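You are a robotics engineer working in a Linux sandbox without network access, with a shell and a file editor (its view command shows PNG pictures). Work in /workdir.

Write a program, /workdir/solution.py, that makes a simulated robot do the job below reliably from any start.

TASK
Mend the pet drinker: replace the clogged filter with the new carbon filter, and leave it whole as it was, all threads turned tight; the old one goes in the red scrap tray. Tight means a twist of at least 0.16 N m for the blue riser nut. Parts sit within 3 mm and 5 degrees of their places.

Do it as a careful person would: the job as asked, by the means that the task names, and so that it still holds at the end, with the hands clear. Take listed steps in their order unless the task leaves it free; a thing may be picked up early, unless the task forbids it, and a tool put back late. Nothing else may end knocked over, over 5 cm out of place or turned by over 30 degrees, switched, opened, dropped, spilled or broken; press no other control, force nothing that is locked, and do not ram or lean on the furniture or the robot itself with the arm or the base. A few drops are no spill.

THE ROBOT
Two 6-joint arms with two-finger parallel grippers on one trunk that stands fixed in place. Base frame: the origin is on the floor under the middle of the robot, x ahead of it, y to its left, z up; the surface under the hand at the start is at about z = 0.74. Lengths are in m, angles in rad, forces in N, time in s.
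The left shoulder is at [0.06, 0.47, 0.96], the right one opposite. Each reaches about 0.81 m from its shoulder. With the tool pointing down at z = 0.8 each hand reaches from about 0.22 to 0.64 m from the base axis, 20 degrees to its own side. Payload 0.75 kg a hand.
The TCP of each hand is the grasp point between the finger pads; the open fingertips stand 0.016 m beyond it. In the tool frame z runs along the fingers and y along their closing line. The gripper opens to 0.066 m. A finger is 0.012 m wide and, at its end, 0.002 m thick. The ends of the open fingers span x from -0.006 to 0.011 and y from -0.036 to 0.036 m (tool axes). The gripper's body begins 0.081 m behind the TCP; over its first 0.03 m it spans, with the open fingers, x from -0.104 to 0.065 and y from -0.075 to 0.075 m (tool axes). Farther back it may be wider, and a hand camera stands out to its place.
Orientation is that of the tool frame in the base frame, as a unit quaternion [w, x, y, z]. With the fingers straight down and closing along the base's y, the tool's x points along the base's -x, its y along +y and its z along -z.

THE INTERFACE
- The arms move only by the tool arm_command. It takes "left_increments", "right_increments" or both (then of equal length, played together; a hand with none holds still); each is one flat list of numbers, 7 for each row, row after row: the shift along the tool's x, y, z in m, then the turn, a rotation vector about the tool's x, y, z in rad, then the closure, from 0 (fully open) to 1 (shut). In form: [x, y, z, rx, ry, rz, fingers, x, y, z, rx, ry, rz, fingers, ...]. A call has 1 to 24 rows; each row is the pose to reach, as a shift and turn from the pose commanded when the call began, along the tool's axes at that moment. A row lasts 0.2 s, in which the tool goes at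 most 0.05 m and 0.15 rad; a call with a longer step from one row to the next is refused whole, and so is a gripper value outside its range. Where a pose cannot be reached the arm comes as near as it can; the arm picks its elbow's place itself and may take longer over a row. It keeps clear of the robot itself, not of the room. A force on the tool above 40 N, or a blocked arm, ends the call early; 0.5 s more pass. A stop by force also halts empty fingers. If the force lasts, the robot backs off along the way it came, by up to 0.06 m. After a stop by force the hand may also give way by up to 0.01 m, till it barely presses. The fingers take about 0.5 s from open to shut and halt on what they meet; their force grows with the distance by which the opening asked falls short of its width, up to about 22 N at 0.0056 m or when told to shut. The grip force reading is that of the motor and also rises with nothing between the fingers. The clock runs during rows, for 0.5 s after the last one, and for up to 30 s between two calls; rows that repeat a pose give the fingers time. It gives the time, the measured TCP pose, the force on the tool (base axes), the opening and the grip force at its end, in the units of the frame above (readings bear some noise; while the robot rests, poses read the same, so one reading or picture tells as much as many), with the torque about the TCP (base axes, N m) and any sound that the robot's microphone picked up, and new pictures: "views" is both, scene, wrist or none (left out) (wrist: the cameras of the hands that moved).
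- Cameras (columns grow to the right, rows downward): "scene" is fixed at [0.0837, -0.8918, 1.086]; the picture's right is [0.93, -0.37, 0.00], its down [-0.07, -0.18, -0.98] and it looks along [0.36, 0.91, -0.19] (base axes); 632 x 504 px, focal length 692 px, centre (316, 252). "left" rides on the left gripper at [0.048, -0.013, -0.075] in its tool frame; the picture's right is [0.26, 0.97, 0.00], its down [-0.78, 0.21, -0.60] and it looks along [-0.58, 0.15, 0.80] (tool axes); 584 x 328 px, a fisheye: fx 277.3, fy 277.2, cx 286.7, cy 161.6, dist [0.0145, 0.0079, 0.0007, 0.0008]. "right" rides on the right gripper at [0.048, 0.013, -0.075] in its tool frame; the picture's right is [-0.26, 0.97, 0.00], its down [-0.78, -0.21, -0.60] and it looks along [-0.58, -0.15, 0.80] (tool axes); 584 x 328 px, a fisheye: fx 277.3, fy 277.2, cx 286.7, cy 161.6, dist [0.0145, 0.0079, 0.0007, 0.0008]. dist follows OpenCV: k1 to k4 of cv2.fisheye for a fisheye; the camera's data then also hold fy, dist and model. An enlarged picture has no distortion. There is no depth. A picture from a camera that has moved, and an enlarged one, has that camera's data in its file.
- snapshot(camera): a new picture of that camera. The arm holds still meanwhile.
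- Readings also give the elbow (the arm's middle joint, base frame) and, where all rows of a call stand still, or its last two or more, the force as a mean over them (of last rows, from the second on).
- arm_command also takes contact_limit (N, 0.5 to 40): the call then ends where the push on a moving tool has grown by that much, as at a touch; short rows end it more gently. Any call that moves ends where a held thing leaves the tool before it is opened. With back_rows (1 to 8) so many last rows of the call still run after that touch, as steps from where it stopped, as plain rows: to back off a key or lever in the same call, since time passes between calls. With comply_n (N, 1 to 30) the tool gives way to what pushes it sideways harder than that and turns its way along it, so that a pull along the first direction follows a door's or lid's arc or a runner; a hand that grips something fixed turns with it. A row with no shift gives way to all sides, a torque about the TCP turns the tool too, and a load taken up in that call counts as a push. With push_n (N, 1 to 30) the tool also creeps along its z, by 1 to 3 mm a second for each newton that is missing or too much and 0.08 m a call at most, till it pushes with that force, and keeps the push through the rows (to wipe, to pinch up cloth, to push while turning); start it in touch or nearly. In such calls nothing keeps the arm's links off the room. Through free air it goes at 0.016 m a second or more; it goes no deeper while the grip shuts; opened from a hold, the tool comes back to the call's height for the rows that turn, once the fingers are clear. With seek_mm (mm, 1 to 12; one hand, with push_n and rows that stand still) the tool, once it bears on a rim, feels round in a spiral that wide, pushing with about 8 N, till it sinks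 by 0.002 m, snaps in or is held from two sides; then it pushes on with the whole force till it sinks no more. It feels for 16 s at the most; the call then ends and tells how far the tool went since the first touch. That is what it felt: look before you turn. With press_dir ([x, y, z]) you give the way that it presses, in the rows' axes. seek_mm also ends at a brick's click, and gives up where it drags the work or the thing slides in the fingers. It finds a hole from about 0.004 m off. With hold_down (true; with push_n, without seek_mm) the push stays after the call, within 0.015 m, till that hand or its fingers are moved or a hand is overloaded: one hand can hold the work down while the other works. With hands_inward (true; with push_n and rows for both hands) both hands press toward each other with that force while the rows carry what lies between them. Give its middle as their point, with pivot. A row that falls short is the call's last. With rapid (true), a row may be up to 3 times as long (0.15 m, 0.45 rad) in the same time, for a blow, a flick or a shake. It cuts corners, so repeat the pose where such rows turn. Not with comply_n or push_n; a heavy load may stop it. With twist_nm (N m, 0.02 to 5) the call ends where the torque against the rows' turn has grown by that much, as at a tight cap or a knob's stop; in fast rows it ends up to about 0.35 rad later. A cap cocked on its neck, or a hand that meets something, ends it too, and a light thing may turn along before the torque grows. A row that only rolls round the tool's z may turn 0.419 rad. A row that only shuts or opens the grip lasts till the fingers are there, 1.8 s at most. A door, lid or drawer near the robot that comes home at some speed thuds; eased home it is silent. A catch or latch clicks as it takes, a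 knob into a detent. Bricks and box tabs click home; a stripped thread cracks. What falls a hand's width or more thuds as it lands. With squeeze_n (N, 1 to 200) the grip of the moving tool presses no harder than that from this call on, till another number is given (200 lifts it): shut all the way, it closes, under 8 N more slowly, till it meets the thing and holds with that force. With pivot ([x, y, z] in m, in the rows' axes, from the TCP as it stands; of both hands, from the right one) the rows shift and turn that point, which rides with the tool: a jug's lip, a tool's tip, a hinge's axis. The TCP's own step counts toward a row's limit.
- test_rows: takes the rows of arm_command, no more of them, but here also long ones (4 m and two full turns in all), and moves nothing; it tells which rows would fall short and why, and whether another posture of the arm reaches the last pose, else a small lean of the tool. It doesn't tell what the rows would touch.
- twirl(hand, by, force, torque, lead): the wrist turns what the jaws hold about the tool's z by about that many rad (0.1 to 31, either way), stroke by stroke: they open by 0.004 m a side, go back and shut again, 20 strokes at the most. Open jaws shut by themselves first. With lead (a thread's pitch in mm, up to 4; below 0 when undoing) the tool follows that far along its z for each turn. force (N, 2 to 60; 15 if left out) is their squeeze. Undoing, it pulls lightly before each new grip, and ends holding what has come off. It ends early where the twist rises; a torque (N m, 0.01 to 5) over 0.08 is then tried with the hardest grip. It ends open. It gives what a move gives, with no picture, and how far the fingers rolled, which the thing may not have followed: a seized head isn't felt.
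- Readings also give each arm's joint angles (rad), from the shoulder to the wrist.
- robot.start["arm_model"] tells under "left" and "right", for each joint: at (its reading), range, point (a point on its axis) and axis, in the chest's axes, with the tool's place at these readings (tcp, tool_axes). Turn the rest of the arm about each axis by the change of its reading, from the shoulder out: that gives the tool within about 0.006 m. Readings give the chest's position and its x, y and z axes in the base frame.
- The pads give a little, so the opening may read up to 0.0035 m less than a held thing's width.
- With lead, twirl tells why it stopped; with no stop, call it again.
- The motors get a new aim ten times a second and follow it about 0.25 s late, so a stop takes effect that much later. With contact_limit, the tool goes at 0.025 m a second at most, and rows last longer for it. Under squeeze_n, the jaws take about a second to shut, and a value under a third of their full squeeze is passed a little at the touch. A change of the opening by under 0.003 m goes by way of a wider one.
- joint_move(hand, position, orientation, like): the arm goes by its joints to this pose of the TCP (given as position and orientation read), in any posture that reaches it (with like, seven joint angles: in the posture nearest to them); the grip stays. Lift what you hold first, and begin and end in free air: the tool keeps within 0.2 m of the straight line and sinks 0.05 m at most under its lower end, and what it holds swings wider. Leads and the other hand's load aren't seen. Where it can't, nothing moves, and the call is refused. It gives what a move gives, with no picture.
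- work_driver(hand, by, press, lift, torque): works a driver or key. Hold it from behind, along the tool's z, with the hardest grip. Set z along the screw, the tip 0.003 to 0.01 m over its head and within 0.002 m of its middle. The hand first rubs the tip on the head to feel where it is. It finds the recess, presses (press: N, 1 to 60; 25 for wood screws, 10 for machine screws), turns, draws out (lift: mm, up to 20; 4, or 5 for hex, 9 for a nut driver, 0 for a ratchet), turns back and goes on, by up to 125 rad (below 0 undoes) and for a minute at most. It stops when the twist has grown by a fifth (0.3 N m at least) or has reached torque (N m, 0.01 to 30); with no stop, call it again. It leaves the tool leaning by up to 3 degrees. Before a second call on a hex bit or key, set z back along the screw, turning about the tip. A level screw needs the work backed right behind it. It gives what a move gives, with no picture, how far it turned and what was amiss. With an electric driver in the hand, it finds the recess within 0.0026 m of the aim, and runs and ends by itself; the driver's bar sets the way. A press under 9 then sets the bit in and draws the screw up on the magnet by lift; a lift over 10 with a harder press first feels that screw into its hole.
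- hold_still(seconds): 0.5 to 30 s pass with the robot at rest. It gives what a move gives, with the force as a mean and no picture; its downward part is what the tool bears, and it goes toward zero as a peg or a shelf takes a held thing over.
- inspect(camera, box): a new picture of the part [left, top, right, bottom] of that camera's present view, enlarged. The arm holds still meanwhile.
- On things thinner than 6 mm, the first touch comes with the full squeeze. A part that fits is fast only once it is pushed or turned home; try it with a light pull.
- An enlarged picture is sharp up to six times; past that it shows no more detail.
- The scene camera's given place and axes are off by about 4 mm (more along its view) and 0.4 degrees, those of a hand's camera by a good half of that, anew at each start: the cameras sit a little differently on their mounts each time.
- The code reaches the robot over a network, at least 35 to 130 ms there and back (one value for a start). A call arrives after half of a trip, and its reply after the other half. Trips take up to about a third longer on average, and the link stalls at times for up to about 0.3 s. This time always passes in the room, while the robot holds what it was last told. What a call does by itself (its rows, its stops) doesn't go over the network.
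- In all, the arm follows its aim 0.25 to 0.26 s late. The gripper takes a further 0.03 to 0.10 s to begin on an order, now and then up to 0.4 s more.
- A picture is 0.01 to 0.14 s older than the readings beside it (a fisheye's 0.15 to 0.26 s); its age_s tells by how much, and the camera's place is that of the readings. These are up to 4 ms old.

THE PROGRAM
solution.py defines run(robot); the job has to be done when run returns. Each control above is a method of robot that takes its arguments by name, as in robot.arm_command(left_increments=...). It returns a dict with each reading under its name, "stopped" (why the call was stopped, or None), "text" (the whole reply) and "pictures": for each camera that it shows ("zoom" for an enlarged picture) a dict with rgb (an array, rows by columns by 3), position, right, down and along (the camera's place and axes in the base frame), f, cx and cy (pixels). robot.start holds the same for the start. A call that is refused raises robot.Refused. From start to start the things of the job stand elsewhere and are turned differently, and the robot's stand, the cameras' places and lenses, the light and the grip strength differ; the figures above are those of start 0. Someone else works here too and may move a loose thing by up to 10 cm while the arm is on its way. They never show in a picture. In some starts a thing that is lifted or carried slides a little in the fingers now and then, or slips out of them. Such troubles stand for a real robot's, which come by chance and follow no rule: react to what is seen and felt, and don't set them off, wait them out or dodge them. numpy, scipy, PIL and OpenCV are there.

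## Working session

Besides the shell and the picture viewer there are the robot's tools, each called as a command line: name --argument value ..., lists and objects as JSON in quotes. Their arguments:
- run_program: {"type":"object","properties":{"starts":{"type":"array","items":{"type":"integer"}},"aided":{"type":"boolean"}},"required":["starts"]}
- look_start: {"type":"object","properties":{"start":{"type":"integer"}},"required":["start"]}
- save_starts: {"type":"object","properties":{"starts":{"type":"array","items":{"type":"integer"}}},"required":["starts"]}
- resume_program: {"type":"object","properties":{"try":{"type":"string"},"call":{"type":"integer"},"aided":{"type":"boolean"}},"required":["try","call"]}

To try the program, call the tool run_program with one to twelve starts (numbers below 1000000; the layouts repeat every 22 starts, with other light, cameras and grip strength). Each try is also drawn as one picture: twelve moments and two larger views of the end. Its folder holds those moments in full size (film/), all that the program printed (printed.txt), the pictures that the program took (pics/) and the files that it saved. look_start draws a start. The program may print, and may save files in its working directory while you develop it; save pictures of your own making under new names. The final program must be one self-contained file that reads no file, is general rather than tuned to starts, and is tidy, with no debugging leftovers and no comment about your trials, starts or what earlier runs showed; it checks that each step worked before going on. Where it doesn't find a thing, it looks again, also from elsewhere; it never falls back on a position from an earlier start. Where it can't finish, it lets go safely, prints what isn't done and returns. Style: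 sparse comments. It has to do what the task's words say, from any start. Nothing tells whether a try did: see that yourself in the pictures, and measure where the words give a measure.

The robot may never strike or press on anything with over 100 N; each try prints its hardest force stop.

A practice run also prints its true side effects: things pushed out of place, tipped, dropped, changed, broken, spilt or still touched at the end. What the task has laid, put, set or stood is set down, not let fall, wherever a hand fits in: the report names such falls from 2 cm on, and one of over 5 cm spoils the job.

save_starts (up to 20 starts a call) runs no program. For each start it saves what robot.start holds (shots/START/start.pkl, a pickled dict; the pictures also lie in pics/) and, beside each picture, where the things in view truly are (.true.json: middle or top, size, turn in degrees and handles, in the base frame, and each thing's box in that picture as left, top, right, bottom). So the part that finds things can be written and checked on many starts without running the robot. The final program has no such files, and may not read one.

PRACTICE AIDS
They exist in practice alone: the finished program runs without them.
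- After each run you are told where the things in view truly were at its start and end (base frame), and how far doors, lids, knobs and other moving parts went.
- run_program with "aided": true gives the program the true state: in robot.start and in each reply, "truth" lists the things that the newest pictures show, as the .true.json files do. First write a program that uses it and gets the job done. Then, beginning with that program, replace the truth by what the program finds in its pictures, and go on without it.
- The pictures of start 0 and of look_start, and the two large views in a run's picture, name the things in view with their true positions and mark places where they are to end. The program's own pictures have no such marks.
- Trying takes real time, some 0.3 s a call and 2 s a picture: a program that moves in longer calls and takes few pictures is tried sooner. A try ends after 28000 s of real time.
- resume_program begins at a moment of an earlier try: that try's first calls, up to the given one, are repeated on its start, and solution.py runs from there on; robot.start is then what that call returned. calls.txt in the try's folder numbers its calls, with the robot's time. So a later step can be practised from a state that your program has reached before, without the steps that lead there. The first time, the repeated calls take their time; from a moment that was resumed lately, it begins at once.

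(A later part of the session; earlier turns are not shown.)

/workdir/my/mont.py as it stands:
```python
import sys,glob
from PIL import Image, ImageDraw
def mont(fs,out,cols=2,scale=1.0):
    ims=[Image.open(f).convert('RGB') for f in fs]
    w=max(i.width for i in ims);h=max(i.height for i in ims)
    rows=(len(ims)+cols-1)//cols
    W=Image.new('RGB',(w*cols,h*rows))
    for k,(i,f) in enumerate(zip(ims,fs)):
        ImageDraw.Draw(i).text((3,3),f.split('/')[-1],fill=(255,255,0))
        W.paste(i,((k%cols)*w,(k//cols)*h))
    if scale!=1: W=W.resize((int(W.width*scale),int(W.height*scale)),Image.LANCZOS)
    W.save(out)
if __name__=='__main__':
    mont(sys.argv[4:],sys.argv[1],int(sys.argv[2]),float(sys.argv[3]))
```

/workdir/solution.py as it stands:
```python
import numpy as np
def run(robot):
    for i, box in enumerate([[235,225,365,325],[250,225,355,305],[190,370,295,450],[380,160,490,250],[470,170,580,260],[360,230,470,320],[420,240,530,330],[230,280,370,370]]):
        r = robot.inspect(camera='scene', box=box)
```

View /workdir/my/a.png

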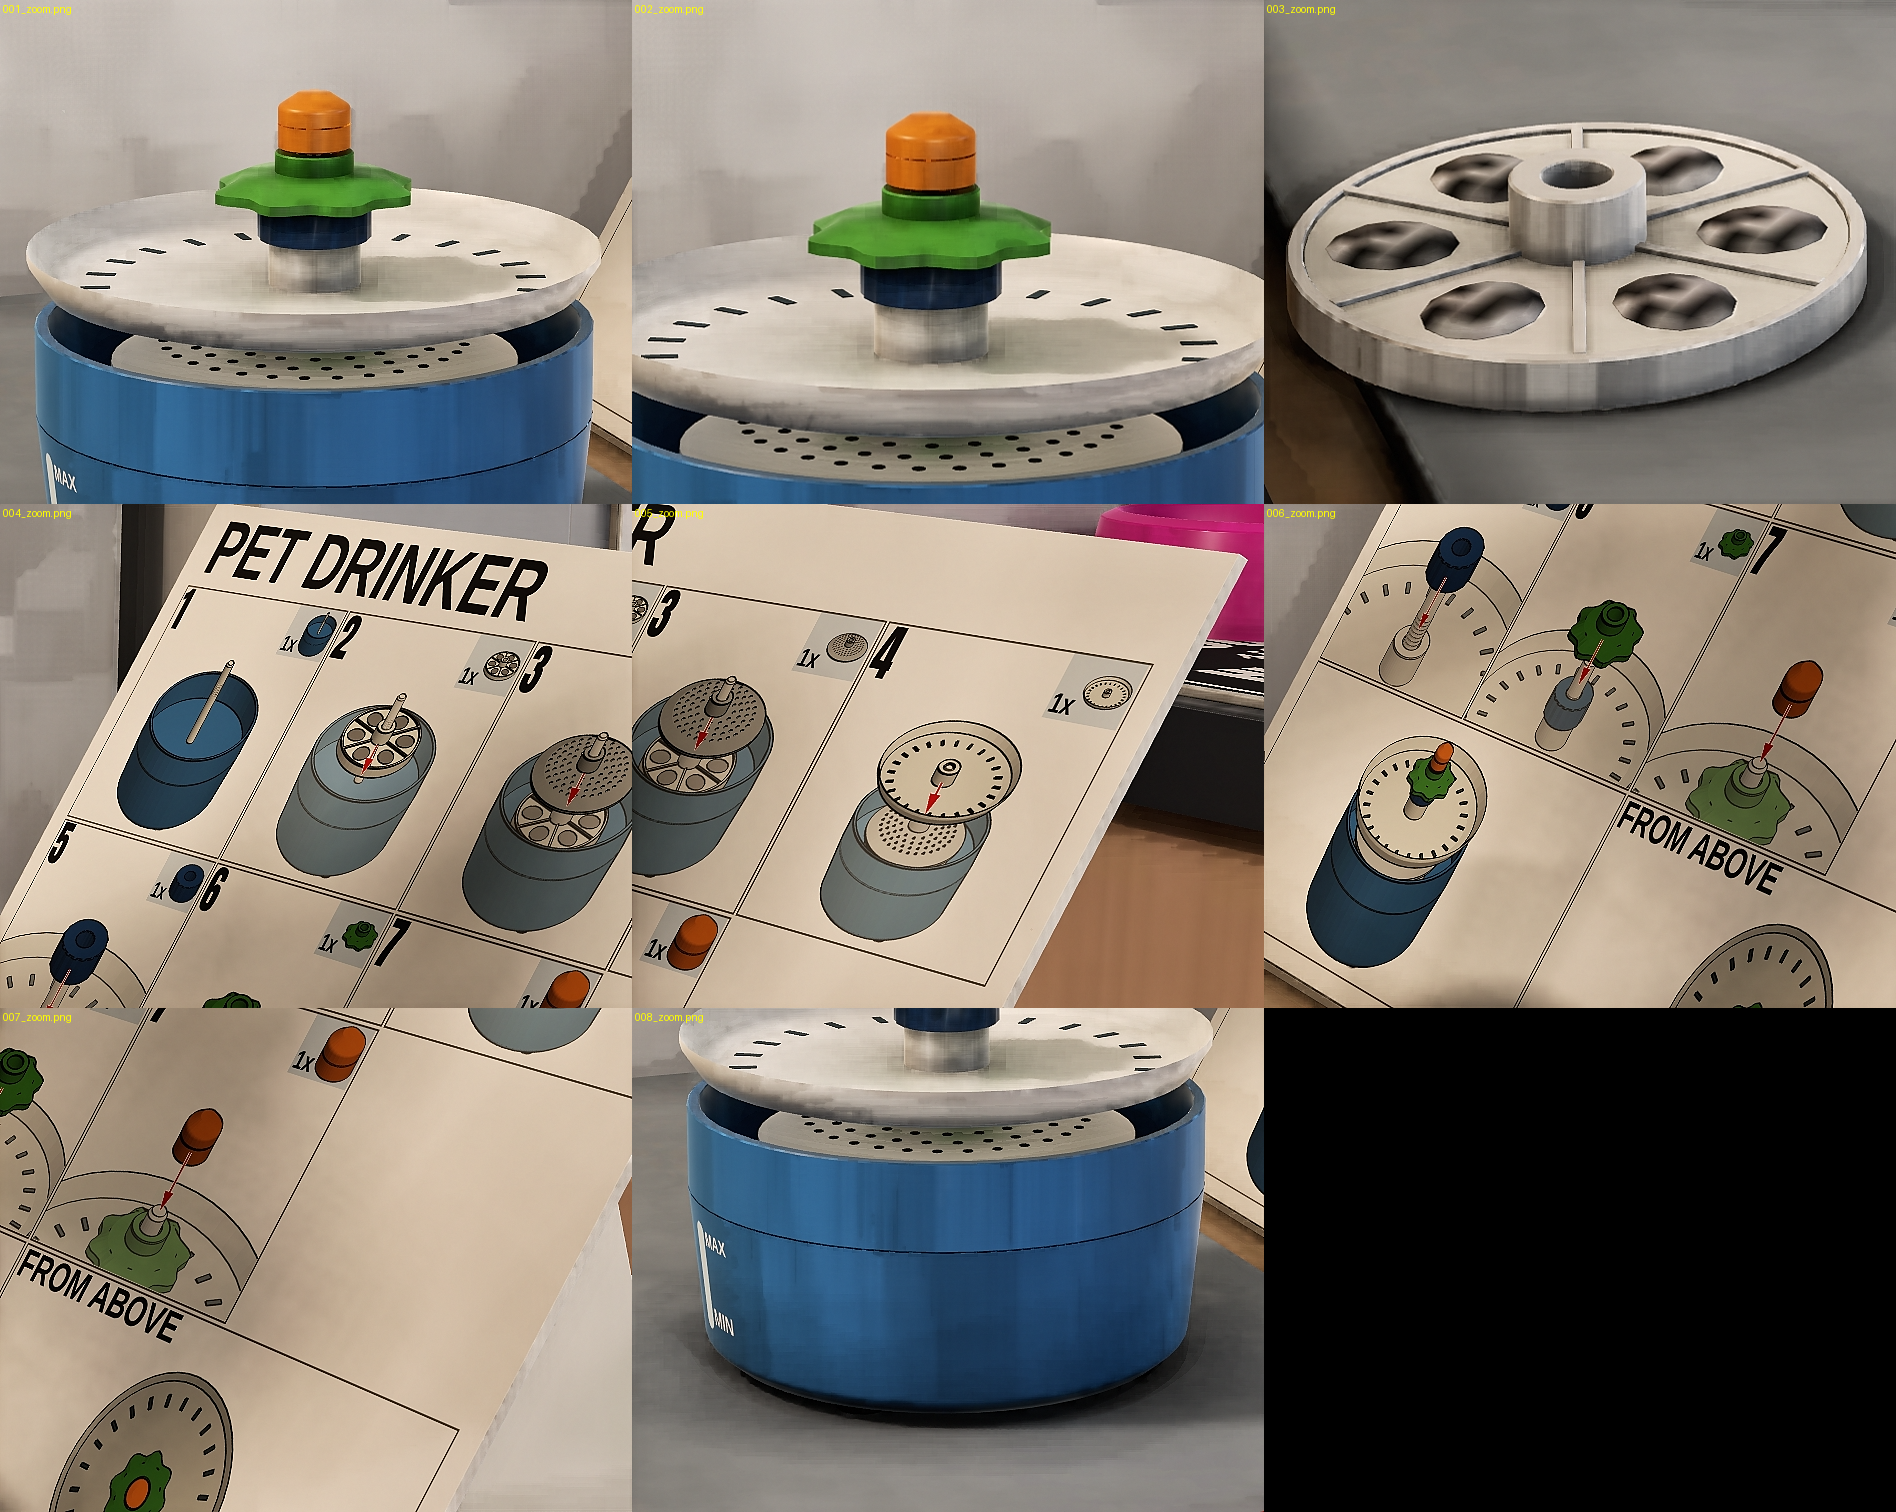

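```bash
cd /workdir; cat > my/lib0.py <<'EOF'
import numpy as np, pickle
from scipy.spatial.transform import Rotation as Rot
def quatR(q): return Rot.from_quat([q[1],q[2],q[3],q[0]]).as_matrix()
def Rquat(R):
    q=Rot.from_matrix(R).as_quat(); return [q[3],q[0],q[1],q[2]]
def rv(v): return Rot.from_rotvec(v).as_matrix()
def logR(R): return Rot.from_matrix(R).as_rotvec()
DOWN=np.diag([-1.,1,-1])
def down(yaw=0,tilt=(0,0)): return rv([tilt[0],tilt[1],0])@rv([0,0,yaw])@DOWN
LOG=[]
class Arm:
    def __init__(s,robot,side):
        s.robot=robot;s.side=side;s.r=robot.start
        s.pc,s.Rc=s.p.copy(),s.R.copy(); s.g=0.
    @property
    def p(s): return np.array(s.r[s.side+'_position'])
    @property
    def R(s): return quatR(s.r[s.side+'_orientation'])
    @property
    def q(s): return np.array(s.r[s.side+'_joint angles'])
    def rec(s,tag,r):
        LOG.append(dict(tag=tag,side=s.side,pc=s.pc.copy(),Rc=s.Rc.copy(),r=r))
    def path(s,poses,tag='',**kw):
        rows=[]
        for p,R,g in poses:
            rows+=list(s.Rc.T@(p-s.pc))+list(logR(s.Rc.T@R))+[g]
        r=s.robot.arm_command(**{s.side+'_increments':[float(x) for x in rows]},**kw)
        s.pc,s.Rc,s.g=np.array(poses[-1][0]),poses[-1][1],poses[-1][2]
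        s.r=r; s.rec(tag,r); return r
    def go(s,p,R=None,g=None,step=0.03,astep=0.12,hold=1,tag='',**kw):
        p=np.array(p,float); R=s.Rc if R is None else R; g=s.g if g is None else g
        w=logR(R@s.Rc.T); n=int(max(1,np.ceil(np.linalg.norm(p-s.pc)/step),np.ceil(np.linalg.norm(w)/astep)))
        ps=[(s.pc+(p-s.pc)*k/n,rv(w*k/n)@s.Rc,g) for k in range(1,n+1)]+[(p,R,g)]*hold
        while len(ps)>24:
            s.path(ps[:20],tag='mid'); ps=ps[20:]
        return s.path(ps,tag=tag,**kw)
def save(): pickle.dump(LOG,open('log.pkl','wb'))
def truth(r,name):
    for t in r.get('truth',[]):
        if t['name']==name: return t
np.set_printoptions(precision=4,suppress=True,linewidth=200)
EOF
cat > my/e1.py <<'EOF'
def run(robot):
    L=Arm(robot,'left'); L.rec('start',robot.start)
    c=np.array(truth(robot.start,'pet drinker tank')['centre']); c[2]=0
    def rep(tag):
        print(tag,'cmd',L.pc,'err mm',(L.p-L.pc)*1e3,'rot deg',np.degrees(logR(L.R@L.Rc.T)),'q',L.q,'F',L.r['left_ft_force'],L.r['stopped'])
    first=True
    for d,yaw in [((-.08,.04,1.02),0),((-.02,.02,.98),0),((0,0,.945),0),((0,0,.945),.8),((0,0,.945),1.6),((0,0,.945),-.8),((0,0,.945),0),((-.05,.1,.96),-.9),((-.05,.2,.96),-1.3),((-.05,.3,.96),-1.5),((-.05,.2,.9),-1.3),((-.12,.05,.96),0),((-.12,-.03,.96),.4),((0,0,.945),0)]:
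        r=L.go(c+d,down(yaw),views='wrist',tag='pic'); rep(str(d))
        if first: print(r['text']); first=False
    r=robot.inspect(camera='left',box=[146,82,438,246]); L.rec('zoom',r); print(r['text'],{k:(v if k!='rgb' else v.shape) for k,v in r['pictures']['zoom'].items()})
    r=robot.inspect(camera='left',box=[0,0,584,328]); L.rec('zoom',r); print(r['text'],{k:(v if k!='rgb' else v.shape) for k,v in r['pictures']['zoom'].items()})
    L.go(L.pc,g=1,hold=3,views='both',tag='shut'); rep('shut')
    for ax in range(3):
        for sg in (1,-1):
            for k in range(6):
                d=np.zeros(3); d[ax]=sg*0.002*(1 if ax==2 else -1)
                L.go(L.pc+d,tag='step'); rep('step %d %d'%(ax,sg))
    save()
EOF
cat my/lib0.py my/e1.py > solution.py
```

```text
(no output)
```

run_program --starts '[0]' --aided true

```text
start 0: the program ran to its end; ended at 65 s after 53 calls; force stops 0; side effects: none; picture: runs/005_start0/film.png
truly, at the start (base frame, m): carbon filter middle [0.281, -0.16, 0.76], turned 135.0 degrees; steel hair sieve middle [0.43, 0.052, 0.832], turned -90.0 degrees; white drinking dish middle [0.43, 0.052, 0.851], turned -90.0 degrees; green leaf spout middle [0.43, 0.052, 0.88], turned -90.0 degrees; blue riser nut middle [0.43, 0.052, 0.866], turned -90.0 degrees; orange spout cap middle [0.43, 0.052, 0.896], turned -90.0 degrees; drinker scrap top [0.475, -0.258, 0.753], turned -90.0 degrees; pet drinker tank middle [0.43, 0.052, 0.822], turned -90.0 degrees; grey drinker board middle [0.4, 0.052, 0.744], turned -90.0 degrees; red scrap tray middle [0.475, -0.258, 0.764], turned -90.0 degrees
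truly, at the end (base frame, m): carbon filter middle [0.281, -0.16, 0.76], turned 135.0 degrees; steel hair sieve middle [0.43, 0.052, 0.832], turned -90.0 degrees; white drinking dish middle [0.43, 0.052, 0.851], turned -90.0 degrees; green leaf spout middle [0.43, 0.052, 0.88], turned -90.0 degrees; blue riser nut middle [0.43, 0.052, 0.866], turned -90.0 degrees; orange spout cap middle [0.43, 0.052, 0.896], turned -90.0 degrees; drinker scrap top [0.475, -0.258, 0.753], turned -90.0 degrees; pet drinker tank middle [0.43, 0.052, 0.822], turned -90.0 degrees; grey drinker board middle [0.4, 0.052, 0.744], turned -90.0 degrees; pet drinker leaflet middle [0.69, 0.052, 0.873], turned -90.0 degrees; red scrap tray middle [0.475, -0.258, 0.764], turned -90.0 degrees
852 0.885 0.    0.59  0.007 1.689 0.855] F [4.9, -6.4, 0.6] None
step 1 -1 cmd [0.43  0.048 0.945] err mm [ -1.1  -1.9 -11.7] rot deg [0.6875 1.1459 0.1146] q [0.852 0.869 0.    0.62  0.007 1.676 0.853] F [6.3, -6.7, -0.3] None
step 1 -1 cmd [0.43  0.05  0.945] err mm [ -1.9  -2.9 -11.6] rot deg [0.6875 1.0313 0.    ] q [0.852 0.859 0.    0.639 0.007 1.667 0.852] F [6.8, -6.2, 0.6] None
step 1 -1 cmd [0.43  0.052 0.945] err mm [ -1.9  -2.8 -11.5] rot deg [ 0.6875  1.0313 -0.1146] q [0.85  0.846 0.    0.663 0.007 1.656 0.848] F [5.4, -6.6, 0.9] None
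step 2 1 cmd [0.43  0.052 0.947] err mm [ -2.3  -2.1 -13. ] rot deg [ 0.8021  1.2604 -0.1146] q [0.85  0.845 0.    0.663 0.007 1.658 0.848] F [3.1, -3.9, -1.3] None
step 2 1 cmd [0.43  0.052 0.949] err mm [ -2.6  -1.3 -12.2] rot deg [ 0.9167  1.2604 -0.1146] q [0.85  0.843 0.    0.654 0.007 1.67  0.848] F [-0.8, -0.4, -1.0] None
step 2 1 cmd [0.43  0.052 0.951] err mm [-2.4 -1.7 -9.6] rot deg [ 0.6875  1.1459 -0.1146] q [0.848 0.843 0.    0.641 0.007 1.679 0.848] F [-1.6, 1.1, -1.2] None
step 2 1 cmd [0.43  0.052 0.953] err mm [ -2.4  -1.4 -10.3] rot deg [ 0.6875  1.1459 -0.1146] q [0.848 0.843 0.    0.637 0.007 1.684 0.848] F [-0.4, 1.4, -1.0] None
step 2 1 cmd [0.43  0.052 0.955] err mm [-2.5 -1.2 -9. ] rot deg [ 0.6875  1.1459 -0.1146] q [0.848 0.843 0.    0.627 0.007 1.695 0.848] F [-1.2, 1.2, -1.5] None
step 2 1 cmd [0.43  0.052 0.957] err mm [-2.2 -1.3 -7.7] rot deg [ 0.5729  1.0313 -0.1146] q [0.848 0.841 0.    0.618 0.007 1.703 0.846] F [-1.7, 2.0, -1.8] None
step 2 -1 cmd [0.43  0.052 0.955] err mm [-1.8 -1.8 -5.5] rot deg [ 0.3438  0.8021 -0.1146] q [0.848 0.841 0.    0.616 0.007 1.698 0.846] F [1.5, -2.7, 0.5] None
step 2 -1 cmd [0.43  0.052 0.953] err mm [-1.1 -2.1 -5.5] rot deg [ 0.3438  0.8021 -0.1146] q [0.848 0.841 0.    0.623 0.007 1.691 0.846] F [4.2, -4.7, 2.1] None
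step 2 -1 cmd [0.43  0.052 0.951] err mm [-0.6 -2.6 -3.6] rot deg [ 0.2292  0.573  -0.1146] q [0.848 0.841 0.    0.623 0.007 1.688 0.846] F [2.1, -3.5, 1.2] None
step 2 -1 cmd [0.43  0.052 0.949] err mm [-1.3 -2.1 -7.4] rot deg [0.4584 0.9167 0.    ] q [0.848 0.841 0.    0.642 0.007 1.674 0.846] F [4.2, -5.6, 0.8] None
step 2 -1 cmd [0.43  0.052 0.947] err mm [-0.8 -2.6 -6.8] rot deg [0.3438 0.8021 0.    ] q [0.848 0.841 0.    0.648 0.007 1.667 0.846] F [4.5, -5.0, 1.0] None
step 2 -1 cmd [0.43  0.052 0.945] err mm [-1.1 -2.  -8.3] rot deg [0.5729 1.0313 0.    ] q [0.848 0.841 0.    0.66  0.007 1.66  0.846] F [4.3, -4.1, 0.4] None
```

```bash
cd /workdir; d=$(ls -d runs/*start0 | tail -1); ls $d $d/pics | head -70 | tr '\n' ' '; python3 my/mont.py my/a.png 3 1 $(ls $d/pics/*.png | tail -n +4)
```

```text
runs/005_start0: calls.txt film film.png log.pkl pics printed.txt solution.py  runs/005_start0/pics: 000_left.json 000_left.png 000_right.json 000_right.png 000_scene.json 000_scene.png 001_left.json 001_left.png 002_left.json 002_left.png 003_left.json 003_left.png 004_left.json 004_left.png 006_left.json 006_left.png 007_left.json 007_left.png 009_left.json 009_left.png 010_left.json 010_left.png 011_left.json 011_left.png 013_left.json 013_left.png 014_left.json 014_left.png 015_left.json 015_left.png 017_left.json 017_left.png 018_left.json 018_left.png 019_zoom.json 019_zoom.png 020_zoom.json 020_zoom.png 021_left.json 021_left.png 021_scene.json 021_scene.png 
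```

View /workdir/my/a.png

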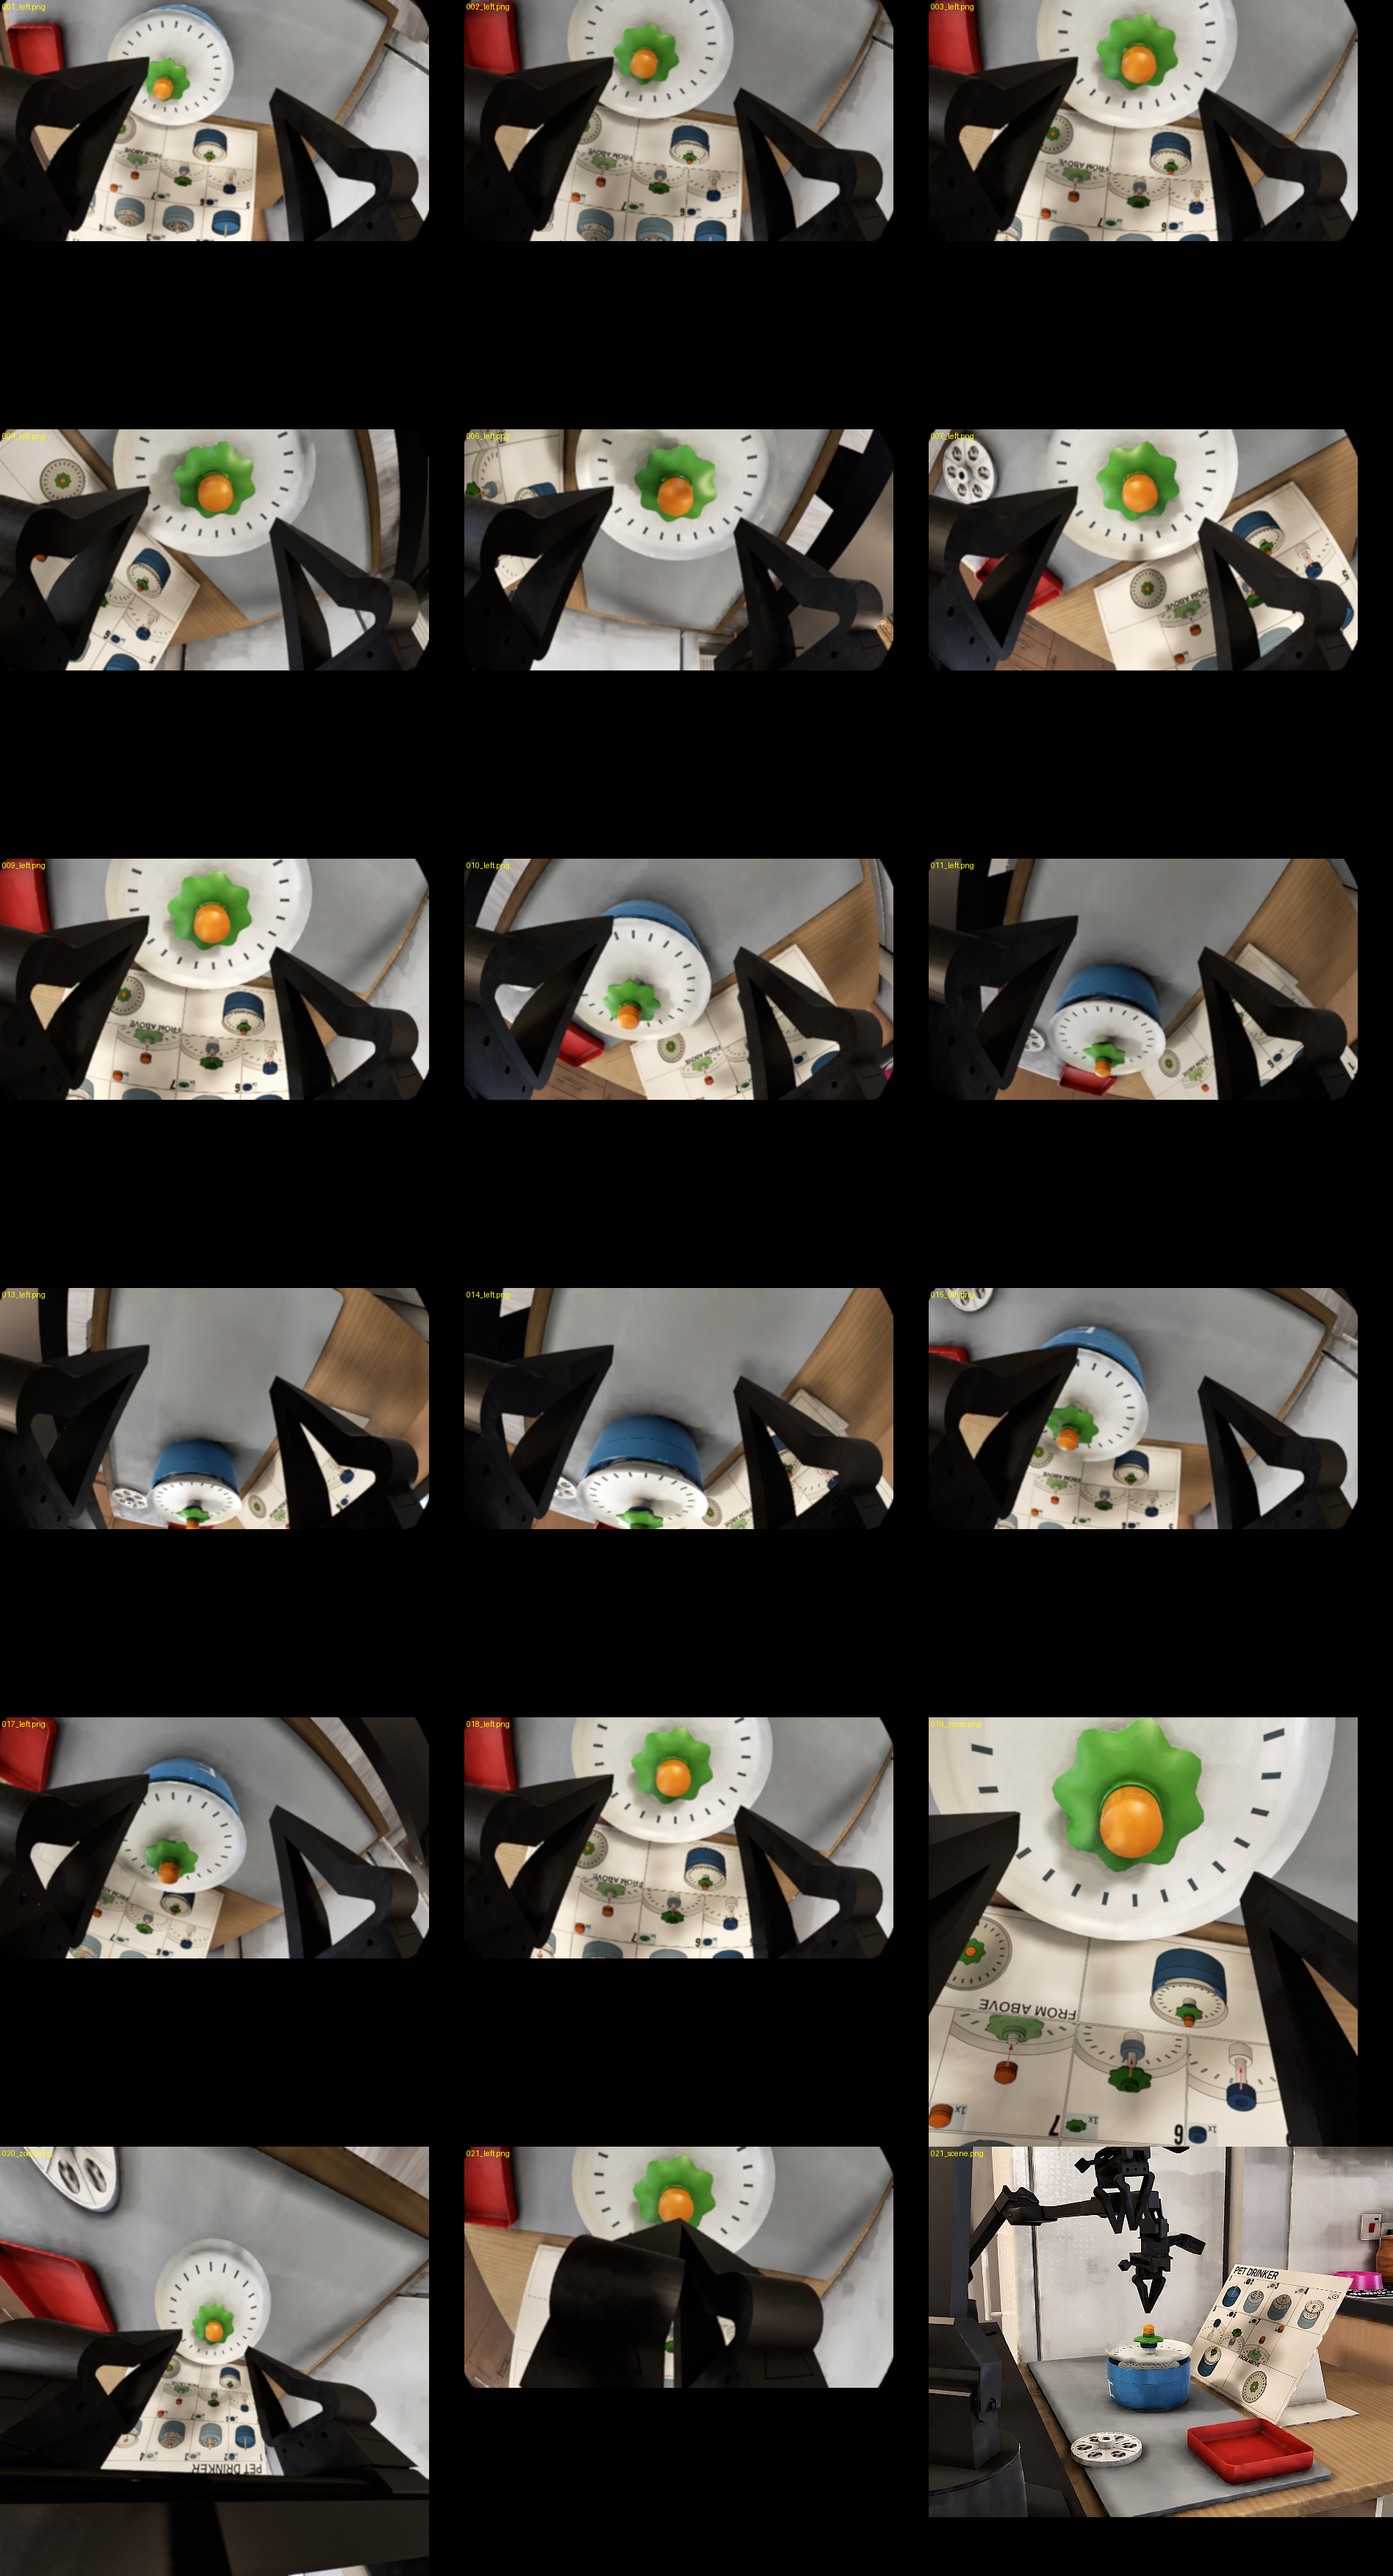

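```bash
cd /workdir; head -75 runs/005_start0/printed.txt | cut -c1-260
```

```text
(-0.08, 0.04, 1.02) cmd [0.35  0.092 1.02 ] err mm [-0.4 -1.   6. ] rot deg [-0.6875 -0.1146  0.3438] q [0.915 0.414 0.    1.107 0.007 1.611 0.92 ] F [0.6, 0.7, 1.6] None
time: 1.4
left_position: [0.3496, 0.091, 1.026]
left_orientation: [0.001, -0.003, 1.0, -0.006]
left_ft_force: [0.6, 0.7, 1.6]
left_ft_torque: [0.04, 0.02, 0.07]
left_opening: 0.0661
left_grasp_force: 0.1
left_joint angles: [0.915, 0.414, 0.0, 1.107, 0.007, 1.611, 0.92]
left_elbow: [0.1688, 0.3296, 1.2111]
right_position: [0.3128, -0.1644, 1.1026]
right_orientation: [-0.007, -0.002, 1.0, -0.008]
right_ft_force: [-0.8, -1.8, -1.8]
right_ft_torque: [0.04, -0.04, 0.04]
right_opening: 0.0659
right_grasp_force: 0.0
right_joint angles: [0.878, 0.157, 0.0, 1.229, 0.002, 1.778, 0.874]
right_elbow: [0.1262, -0.389, 1.2478]
left joints allow a turn about the tool's z of: [3.84, -2.094]
chest position: [-0.0, -0.0, 0.96]
chest axes: [[1.0, 0.0, 0.0], [0.0, 1.0, 0.0], [0.0, 0.0, 1.0]]
(-0.02, 0.02, 0.98) cmd [0.41  0.072 0.98 ] err mm [-2.5  0.6  0.9] rot deg [-0.2292  0.4584  0.2292] q [0.848 0.651 0.    0.86  0.009 1.634 0.852] F [-3.7, 4.2, -1.7] None
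(0, 0, 0.945) cmd [0.43  0.052 0.945] err mm [-3.4 -0.5  1.1] rot deg [-0.1146  0.4584  0.    ] q [0.848 0.806 0.    0.693 0.007 1.646 0.85 ] F [-5.2, 6.0, -2.3] None
(0, 0, 0.945) cmd [0.43  0.052 0.945] err mm [-0.5 -2.7  0.1] rot deg [-0.1947  0.1664 -0.4471] q [0.848 0.826 0.    0.66  0.003 1.656 1.641] F [-1.7, 0.8, 0.7] None
(0, 0, 0.945) cmd [0.43  0.052 0.945] err mm [-1.5 -2.8 -2.6] rot deg [-0.1692  0.4838 -0.5387] q [0.848 0.827 0.    0.668 0.009 1.651 2.438] F [3.1, -3.8, 0.4] None
(0, 0, 0.945) cmd [0.43  0.052 0.945] err mm [-1.6 -1.1 -1.6] rot deg [0.1621 0.6777 0.1915] q [0.848 0.827 0.    0.665 0.005 1.66  0.051] F [-4.3, 3.4, -1.3] None
(0, 0, 0.945) cmd [0.43  0.052 0.945] err mm [-1.7 -1.1 -3.9] rot deg [ 0.2292  0.6875 -0.3438] q [0.848 0.827 0.    0.672 0.007 1.653 0.841] F [-4.0, 2.5, -1.8] None
(-0.05, 0.1, 0.96) cmd [0.38  0.152 0.96 ] err mm [-0.4 -2.5 -5.8] rot deg [0.2457 0.772  0.3833] q [ 0.784  0.365  0.     1.426  0.005  1.365 -0.112] F [3.4, -3.9, -0.2] None
(-0.05, 0.2, 0.96) cmd [0.38  0.252 0.96 ] err mm [-0.5 -2.3 -5.3] rot deg [-0.0875  0.6422  0.3323] q [ 0.599  0.154  0.     1.731  0.009  1.267 -0.7  ] F [2.3, -2.3, 0.3] None
(-0.05, 0.3, 0.96) cmd [0.38  0.352 0.96 ] err mm [-0.7 -2.7 -4.1] rot deg [-0.5924  0.7084 -0.1679] q [ 0.354  0.009  0.     1.916  0.014  1.227 -1.154] F [2.4, -1.7, 0.4] None
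(-0.05, 0.2, 0.9) cmd [0.38  0.252 0.9  ] err mm [-2.   2.3  0.7] rot deg [-0.6165  0.3248 -0.2405] q [ 0.59   0.206  0.     1.855  0.014  1.08  -0.721] F [-1.9, 2.9, 0.2] None
(-0.12, 0.05, 0.96) cmd [0.31  0.102 0.96 ] err mm [0.1 2.9 0.9] rot deg [-0.1146  0.2292 -0.1146] q [0.969 0.316 0.    1.477 0.003 1.349 0.965] F [-1.9, 2.9, -0.6] None
(-0.12, -0.03, 0.96) cmd [0.31  0.022 0.96 ] err mm [0.  1.9 1.6] rot deg [0.2246 0.0455 0.0387] q [1.059 0.571 0.    1.061 0.002 1.511 1.461] F [-1.7, 3.7, -1.6] None
(0, 0, 0.945) cmd [0.43  0.052 0.945] err mm [-1.4  0.6  2. ] rot deg [-0.2292  0.2292  0.3438] q [0.846 0.806 0.    0.689 0.005 1.646 0.852] F [-5.4, 5.2, -0.7] None
1.76 times; it has an f, cx and cy of its own {'position': array([0.3813, 0.0402, 1.0223]), 'right': array([-0.2615,  0.9652,  0.0005]), 'down': array([0.7779, 0.2105, 0.592 ]), 'along': array([ 0.5713,  0.1553, -0.8059]), 'f': 488.3, 'cx': 279.1, 'cy': 286.7,
0.49 times; it has an f, cx and cy of its own {'position': array([0.3813, 0.04  , 1.0221]), 'right': array([-0.2612,  0.9653,  0.0017]), 'down': array([0.7787, 0.2096, 0.5913]), 'along': array([ 0.5705,  0.1557, -0.8064]), 'f': 136.1, 'cx': 291.8, 'cy': 291.8,
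shut cmd [0.43  0.052 0.945] err mm [-0.2 -0.4  0.5] rot deg [-0.2292  0.1146  0.3438] q [0.846 0.815 0.    0.681 0.003 1.646 0.85 ] F [2.1, -0.9, 1.5] None
step 0 1 cmd [0.428 0.052 0.945] err mm [ 1.3 -0.2 -1.5] rot deg [0.     0.2292 0.3438] q [0.846 0.815 0.    0.686 0.003 1.642 0.85 ] F [3.2, -3.0, 1.4] None
step 0 1 cmd [0.426 0.052 0.945] err mm [ 2.   0.8 -6.8] rot deg [0.3438 0.5729 0.3438] q [0.846 0.815 0.    0.703 0.003 1.635 0.852] F [4.4, -4.2, 0.4] None
step 0 1 cmd [0.424 0.052 0.945] err mm [  2.3   1.1 -10.1] rot deg [0.6875 0.8021 0.3438] q [0.848 0.813 0.    0.717 0.003 1.63  0.853] F [5.1, -5.9, 1.3] None
step 0 1 cmd [0.422 0.052 0.945] err mm [  3.    1.3 -11.1] rot deg [0.6875 0.8021 0.3438] q [0.85  0.806 0.    0.735 0.003 1.62  0.853] F [6.0, -5.9, 0.7] None
step 0 1 cmd [0.42  0.052 0.945] err mm [  2.8   1.  -10.9] rot deg [0.6875 0.8021 0.1146] q [0.853 0.799 0.    0.749 0.003 1.613 0.853] F [5.1, -6.8, -0.3] None
step 0 1 cmd [0.418 0.052 0.945] err mm [  3.5   1.7 -10.6] rot deg [0.6875 0.8021 0.    ] q [0.855 0.791 0.    0.761 0.003 1.607 0.855] F [6.6, -4.8, 0.5] None
step 0 -1 cmd [0.42  0.052 0.945] err mm [  1.2   1.9 -10.1] rot deg [0.6875 0.9167 0.    ] q [0.855 0.791 0.    0.761 0.003 1.611 0.855] F [0.4, -0.7, -1.2] None
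step 0 -1 cmd [0.422 0.052 0.945] err mm [ 0.1  0.7 -5.9] rot deg [0.3438 0.573  0.    ] q [0.855 0.791 0.    0.749 0.003 1.618 0.855] F [-1.8, 1.8, -1.9] None
step 0 -1 cmd [0.424 0.052 0.945] err mm [-1.4 -0.2  0.2] rot deg [0.     0.4584 0.    ] q [0.855 0.789 0.    0.728 0.005 1.628 0.855] F [-4.0, 3.5, -2.0] None
step 0 -1 cmd [0.426 0.052 0.945] err mm [-2.6 -1.3  1.6] rot deg [-0.1146  0.3438  0.    ] q [0.855 0.798 0.    0.709 0.005 1.639 0.855] F [-4.4, 5.2, -0.7] None
step 0 -1 cmd [0.428 0.052 0.945] err mm [-2.1 -1.2  1. ] rot deg [-0.1146  0.3438  0.    ] q [0.852 0.806 0.    0.695 0.007 1.644 0.85 ] F [-5.3, 4.8, -1.4] None
step 0 -1 cmd [0.43  0.052 0.945] err mm [-3.4 -1.9  0.9] rot deg [-0.1146  0.3438 -0.1146] q [0.852 0.812 0.    0.684 0.007 1.649 0.85 ] F [-4.6, 5.4, -1.4] None
step 1 1 cmd [0.43  0.05  0.945] err mm [-2.4 -1.   1.5] rot deg [-0.1146  0.3438 -0.1146] q [0.852 0.824 0.    0.66  0.007 1.662 0.85 ] F [-4.5, 4.6, -1.0] None
step 1 1 cmd [0.43  0.048 0.945] err mm [-1.2 -0.1  1. ] rot deg [-0.1146  0.4584 -0.1146] q [0.85  0.838 0.    0.637 0.007 1.672 0.85 ] F [-4.4, 5.2, -1.3] None
step 1 1 cmd [0.43  0.046 0.945] err mm [0.1 0.2 1.1] rot deg [-0.1146  0.3438 -0.1146] q [0.85  0.852 0.    0.607 0.007 1.684 0.85 ] F [-5.2, 5.4, -1.3] None
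step 1 1 cmd [0.43  0.044 0.945] err mm [0.7 1.3 1.3] rot deg [-0.1146  0.3438 -0.1146] q [0.852 0.862 0.    0.588 0.007 1.695 0.85 ] F [-5.6, 4.6, -1.2] None
step 1 1 cmd [0.43  0.042 0.945] err mm [1.8 2.3 1.4] rot deg [-0.1146  0.3438  0.    ] q [0.852 0.874 0.    0.562 0.007 1.707 0.852] F [-2.2, 2.7, -0.6] None
step 1 1 cmd [0.43  0.04  0.945] err mm [2.3 2.2 0.9] rot deg [-0.1146  0.3438  0.1146] q [0.852 0.895 0.    0.527 0.007 1.723 0.855] F [-4.1, 4.5, -1.4] None
step 1 -1 cmd [0.43  0.042 0.945] err mm [ 2.3  0.3 -3.2] rot deg [0.1146 0.4584 0.1146] q [0.852 0.897 0.    0.539 0.007 1.714 0.855] F [2.7, -3.6, 0.6] None
step 1 -1 cmd [0.43  0.044 0.945] err mm [  0.9  -0.3 -11.7] rot deg [0.8021 1.1459 0.2292] q [0.852 0.897 0.    0.567 0.007 1.702 0.855] F [6.0, -6.1, 0.0] None
step 1 -1 cmd [0.43  0.046 0.945] err mm [  0.1  -1.5 -11.7] rot deg [0.6875 1.1459 0.2292] q [0.852 0.885 0.    0.59  0.007 1.689 0.855] F [4.9, -6.4, 0.6] None
step 1 -1 cmd [0.43  0.048 0.945] err mm [ -1.1  -1.9 -11.7] rot deg [0.6875 1.1459 0.1146] q [0.852 0.869 0.    0.62  0.007 1.676 0.853] F [6.3, -6.7, -0.3] None
step 1 -1 cmd [0.43  0.05  0.945] err mm [ -1.9  -2.9 -11.6] rot deg [0.6875 1.0313 0.    ] q [0.852 0.859 0.    0.639 0.007 1.667 0.852] F [6.8, -6.2, 0.6] None
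step 1 -1 cmd [0.43  0.052 0.945] err mm [ -1.9  -2.8 -11.5] rot deg [ 0.6875  1.0313 -0.1146] q [0.85  0.846 0.    0.663 0.007 1.656 0.848] F [5.4, -6.6, 0.9] None
step 2 1 cmd [0.43  0.052 0.947] err mm [ -2.3  -2.1 -13. ] rot deg [ 0.8021  1.2604 -0.1146] q [0.85  0.845 0.    0.663 0.007 1.658 0.848] F [3.1, -3.9, -1.3] None
step 2 1 cmd [0.43  0.052 0.949] err mm [ -2.6  -1.3 -12.2] rot deg [ 0.9167  1.2604 -0.1146] q [0.85  0.843 0.    0.654 0.007 1.67  0.848] F [-0.8, -0.4, -1.0] None
step 2 1 cmd [0.43  0.052 0.951] err mm [-2.4 -1.7 -9.6] rot deg [ 0.6875  1.1459 -0.1146] q [0.848 0.843 0.    0.641 0.007 1.679 0.848] F [-1.6, 1.1, -1.2] None
step 2 1 cmd [0.43  0.052 0.953] err mm [ -2.4  -1.4 -10.3] rot deg [ 0.6875  1.1459 -0.1146] q [0.848 0.843 0.    0.637 0.007 1.684 0.848] F [-0.4, 1.4, -1.0] None
step 2 1 cmd [0.43  0.052 0.955] err mm [-2.5 -1.2 -9. ] rot deg [ 0.6875  1.1459 -0.1146] q [0.848 0.843 0.    0.627 0.007 1.695 0.848] F [-1.2, 1.2, -1.5] None
step 2 1 cmd [0.43  0.052 0.957] err mm [-2.2 -1.3 -7.7] rot deg [ 0.5729  1.0313 -0.1146] q [0.848 0.841 0.    0.618 0.007 1.703 0.846] F [-1.7, 2.0, -1.8] None
step 2 -1 cmd [0.43  0.052 0.955] err mm [-1.8 -1.8 -5.5] rot deg [ 0.3438  0.8021 -0.1146] q [0.848 0.841 0.    0.616 0.007 1.698 0.846] F [1.5, -2.7, 0.5] None
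step 2 -1 cmd [0.43  0.052 0.953] err mm [-1.1 -2.1 -5.5] rot deg [ 0.3438  0.8021 -0.1146] q [0.848 0.841 0.    0.623 0.007 1.691 0.846] F [4.2, -4.7, 2.1] None
step 2 -1 cmd [0.43  0.052 0.951] err mm [-0.6 -2.6 -3.6] rot deg [ 0.2292  0.573  -0.1146] q [0.848 0.841 0.    0.623 0.007 1.688 0.846] F [2.1, -3.5, 1.2] None
step 2 -1 cmd [0.43  0.052 0.949] err mm [-1.3 -2.1 -7.4] rot deg [0.4584 0.9167 0.    ] q [0.848 0.841 0.    0.642 0.007 1.674 0.846] F [4.2, -5.6, 0.8] None
step 2 -1 cmd [0.43  0.052 0.947] err mm [-0.8 -2.6 -6.8] rot deg [0.3438 0.8021 0.    ] q [0.848 0.841 0.    0.648 0.007 1.667 0.846] F [4.5, -5.0, 1.0] None
step 2 -1 cmd [0.43  0.052 0.945] err mm [-1.1 -2.  -8.3] rot deg [0.5729 1.0313 0.    ] q [0.848 0.841 0.    0.66  0.007 1.66  0.846] F [4.3, -4.1, 0.4] None
```

```bash
cd /workdir; cat > my/cam.py <<'EOF'
import numpy as np, cv2, pickle
from scipy.spatial.transform import Rotation as Rot
from scipy.optimize import least_squares
np.set_printoptions(precision=4,suppress=True,linewidth=200)
def rv(v): return Rot.from_rotvec(v).as_matrix()
def logR(R): return Rot.from_matrix(R).as_rotvec()
def quatR(q): return Rot.from_quat([q[1],q[2],q[3],q[0]]).as_matrix()
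def camR(p):
    R=np.array([p['right'],p['down'],p['along']]).T
    u,_,v=np.linalg.svd(R); return u@v
def proj(p,X):
    x,y,z=X[...,0],X[...,1],X[...,2]
    if 'dist' in p:
        r=np.hypot(x,y)+1e-12; th=np.arctan2(r,z); k=p['dist']
        d=th*(1+k[0]*th**2+k[1]*th**4+k[2]*th**6+k[3]*th**8)/r
        return np.stack([p['f']*x*d+p['cx'],p['fy']*y*d+p['cy']],-1)
    return np.stack([p['f']*x/z+p['cx'],p['f']*y/z+p['cy']],-1)
def projw(p,P,R=None,t=None):
    R=camR(p) if R is None else R; t=np.array(p['position']) if t is None else t
    return proj(p,(P-t)@R)
def ray(p,uv):
    uv=np.asarray(uv,float); x=(uv[...,0]-p['cx'])/p['f']; y=(uv[...,1]-p['cy'])/p.get('fy',p['f'])
    if 'dist' in p:
        d=np.hypot(x,y)+1e-12; th=d.copy(); k=p['dist']
        for _ in range(8): th=d/(1+k[0]*th**2+k[1]*th**4+k[2]*th**6+k[3]*th**8)
        return np.stack([x/d*np.sin(th),y/d*np.sin(th),np.cos(th)],-1)
    v=np.stack([x,y,np.ones_like(x)],-1); return v/np.linalg.norm(v,axis=-1,keepdims=True)
def onz(p,uv,z):
    d=ray(p,uv)@camR(p).T; t=np.array(p['position']); return t+d*((z-t[2])/d[...,2])[...,None]
def loadpic(f):
    import json
    from PIL import Image
    p=json.load(open(f[:-4]+'.json')); p['rgb']=np.array(Image.open(f).convert('RGB')); return p
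def slots(p):
    g=cv2.cvtColor(p['rgb'],cv2.COLOR_RGB2GRAY).astype(np.float32)
    k=int(p['f']/277*6)*2+1
    bg=cv2.morphologyEx(cv2.GaussianBlur(g,(0,0),.7),cv2.MORPH_CLOSE,cv2.getStructuringElement(cv2.MORPH_ELLIPSE,(k,k)))
    d=1-g/(bg+1)
    n,lab,st,ce=cv2.connectedComponentsWithStats(((d>.25)&(bg>130)).astype(np.uint8))
    out=[]
    for i in range(1,n):
        if 4<st[i,4]<k*k*1.5:
            m=cv2.dilate((lab==i).astype(np.uint8),np.ones((3,3)))>0
            ys,xs=np.nonzero(m); w=np.clip(d[ys,xs]-.05,0,1); out.append([xs@w/w.sum(),ys@w/w.sum()])
    return np.array(out)
EOF
cat > my/a1.py <<'EOF'
from cam import *
p=loadpic('../runs/004_start0/pics/001_zoom.png')
S=slots(p)
c=np.array([.43,.052,0])
# rim extremes and cap top
for z in (.843,.845,.847,.85):
    P=onz(p,S,z)-c; P=P[(abs(np.hypot(P[:,0],P[:,1])-.068)<.02)&(S[:,1]<300)]
    r=least_squares(lambda x:np.hypot(P[:,0]-x[0],P[:,1]-x[1])-x[2],[0,0,.06],loss='cauchy',f_scale=.001); print(z,r.x,len(P))
LOG=pickle.load(open('../runs/005_start0/log.pkl','rb'))
p=[l for l in LOG if l['tag']=='zoom'][1]['r']['pictures']['zoom']
S=slots(p); P=onz(p,S,.846)-c; P=P[(abs(np.hypot(P[:,0],P[:,1])-.068)<.02)]
print(np.c_[np.hypot(P[:,0],P[:,1]),np.degrees(np.arctan2(P[:,1],P[:,0]))])
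EOF
cd my; python3 a1.py
```

```text
0.843 [0.0007 0.0169 0.0572] 18
0.845 [0.005  0.0005 0.067 ] 18
0.847 [ 0.0021 -0.0074  0.0664] 17
0.85 [-0.0023 -0.0192  0.0656] 15
[[   0.0729 -162.112 ]
 [   0.0725 -175.9888]
 [   0.0728 -148.173 ]
 [   0.0719  170.1262]
 [   0.0725 -134.1923]
 [   0.0708  156.1675]
 [   0.0718 -120.1639]
 [   0.0693  142.0644]
 [   0.0707 -106.0351]
 [   0.0677  127.7665]
 [   0.0693  -91.7846]
 [   0.0658  113.2297]
 [   0.0677  -77.2648]
 [   0.0641   98.1951]
 [   0.0617   82.8063]
 [   0.0633  -47.5402]
 [   0.0602   66.8549]
 [   0.062   -31.9847]
 [   0.059    50.5005]
 [   0.0601  -15.8485]
 [   0.0591    0.3153]
 [   0.0583   33.7983]]
```

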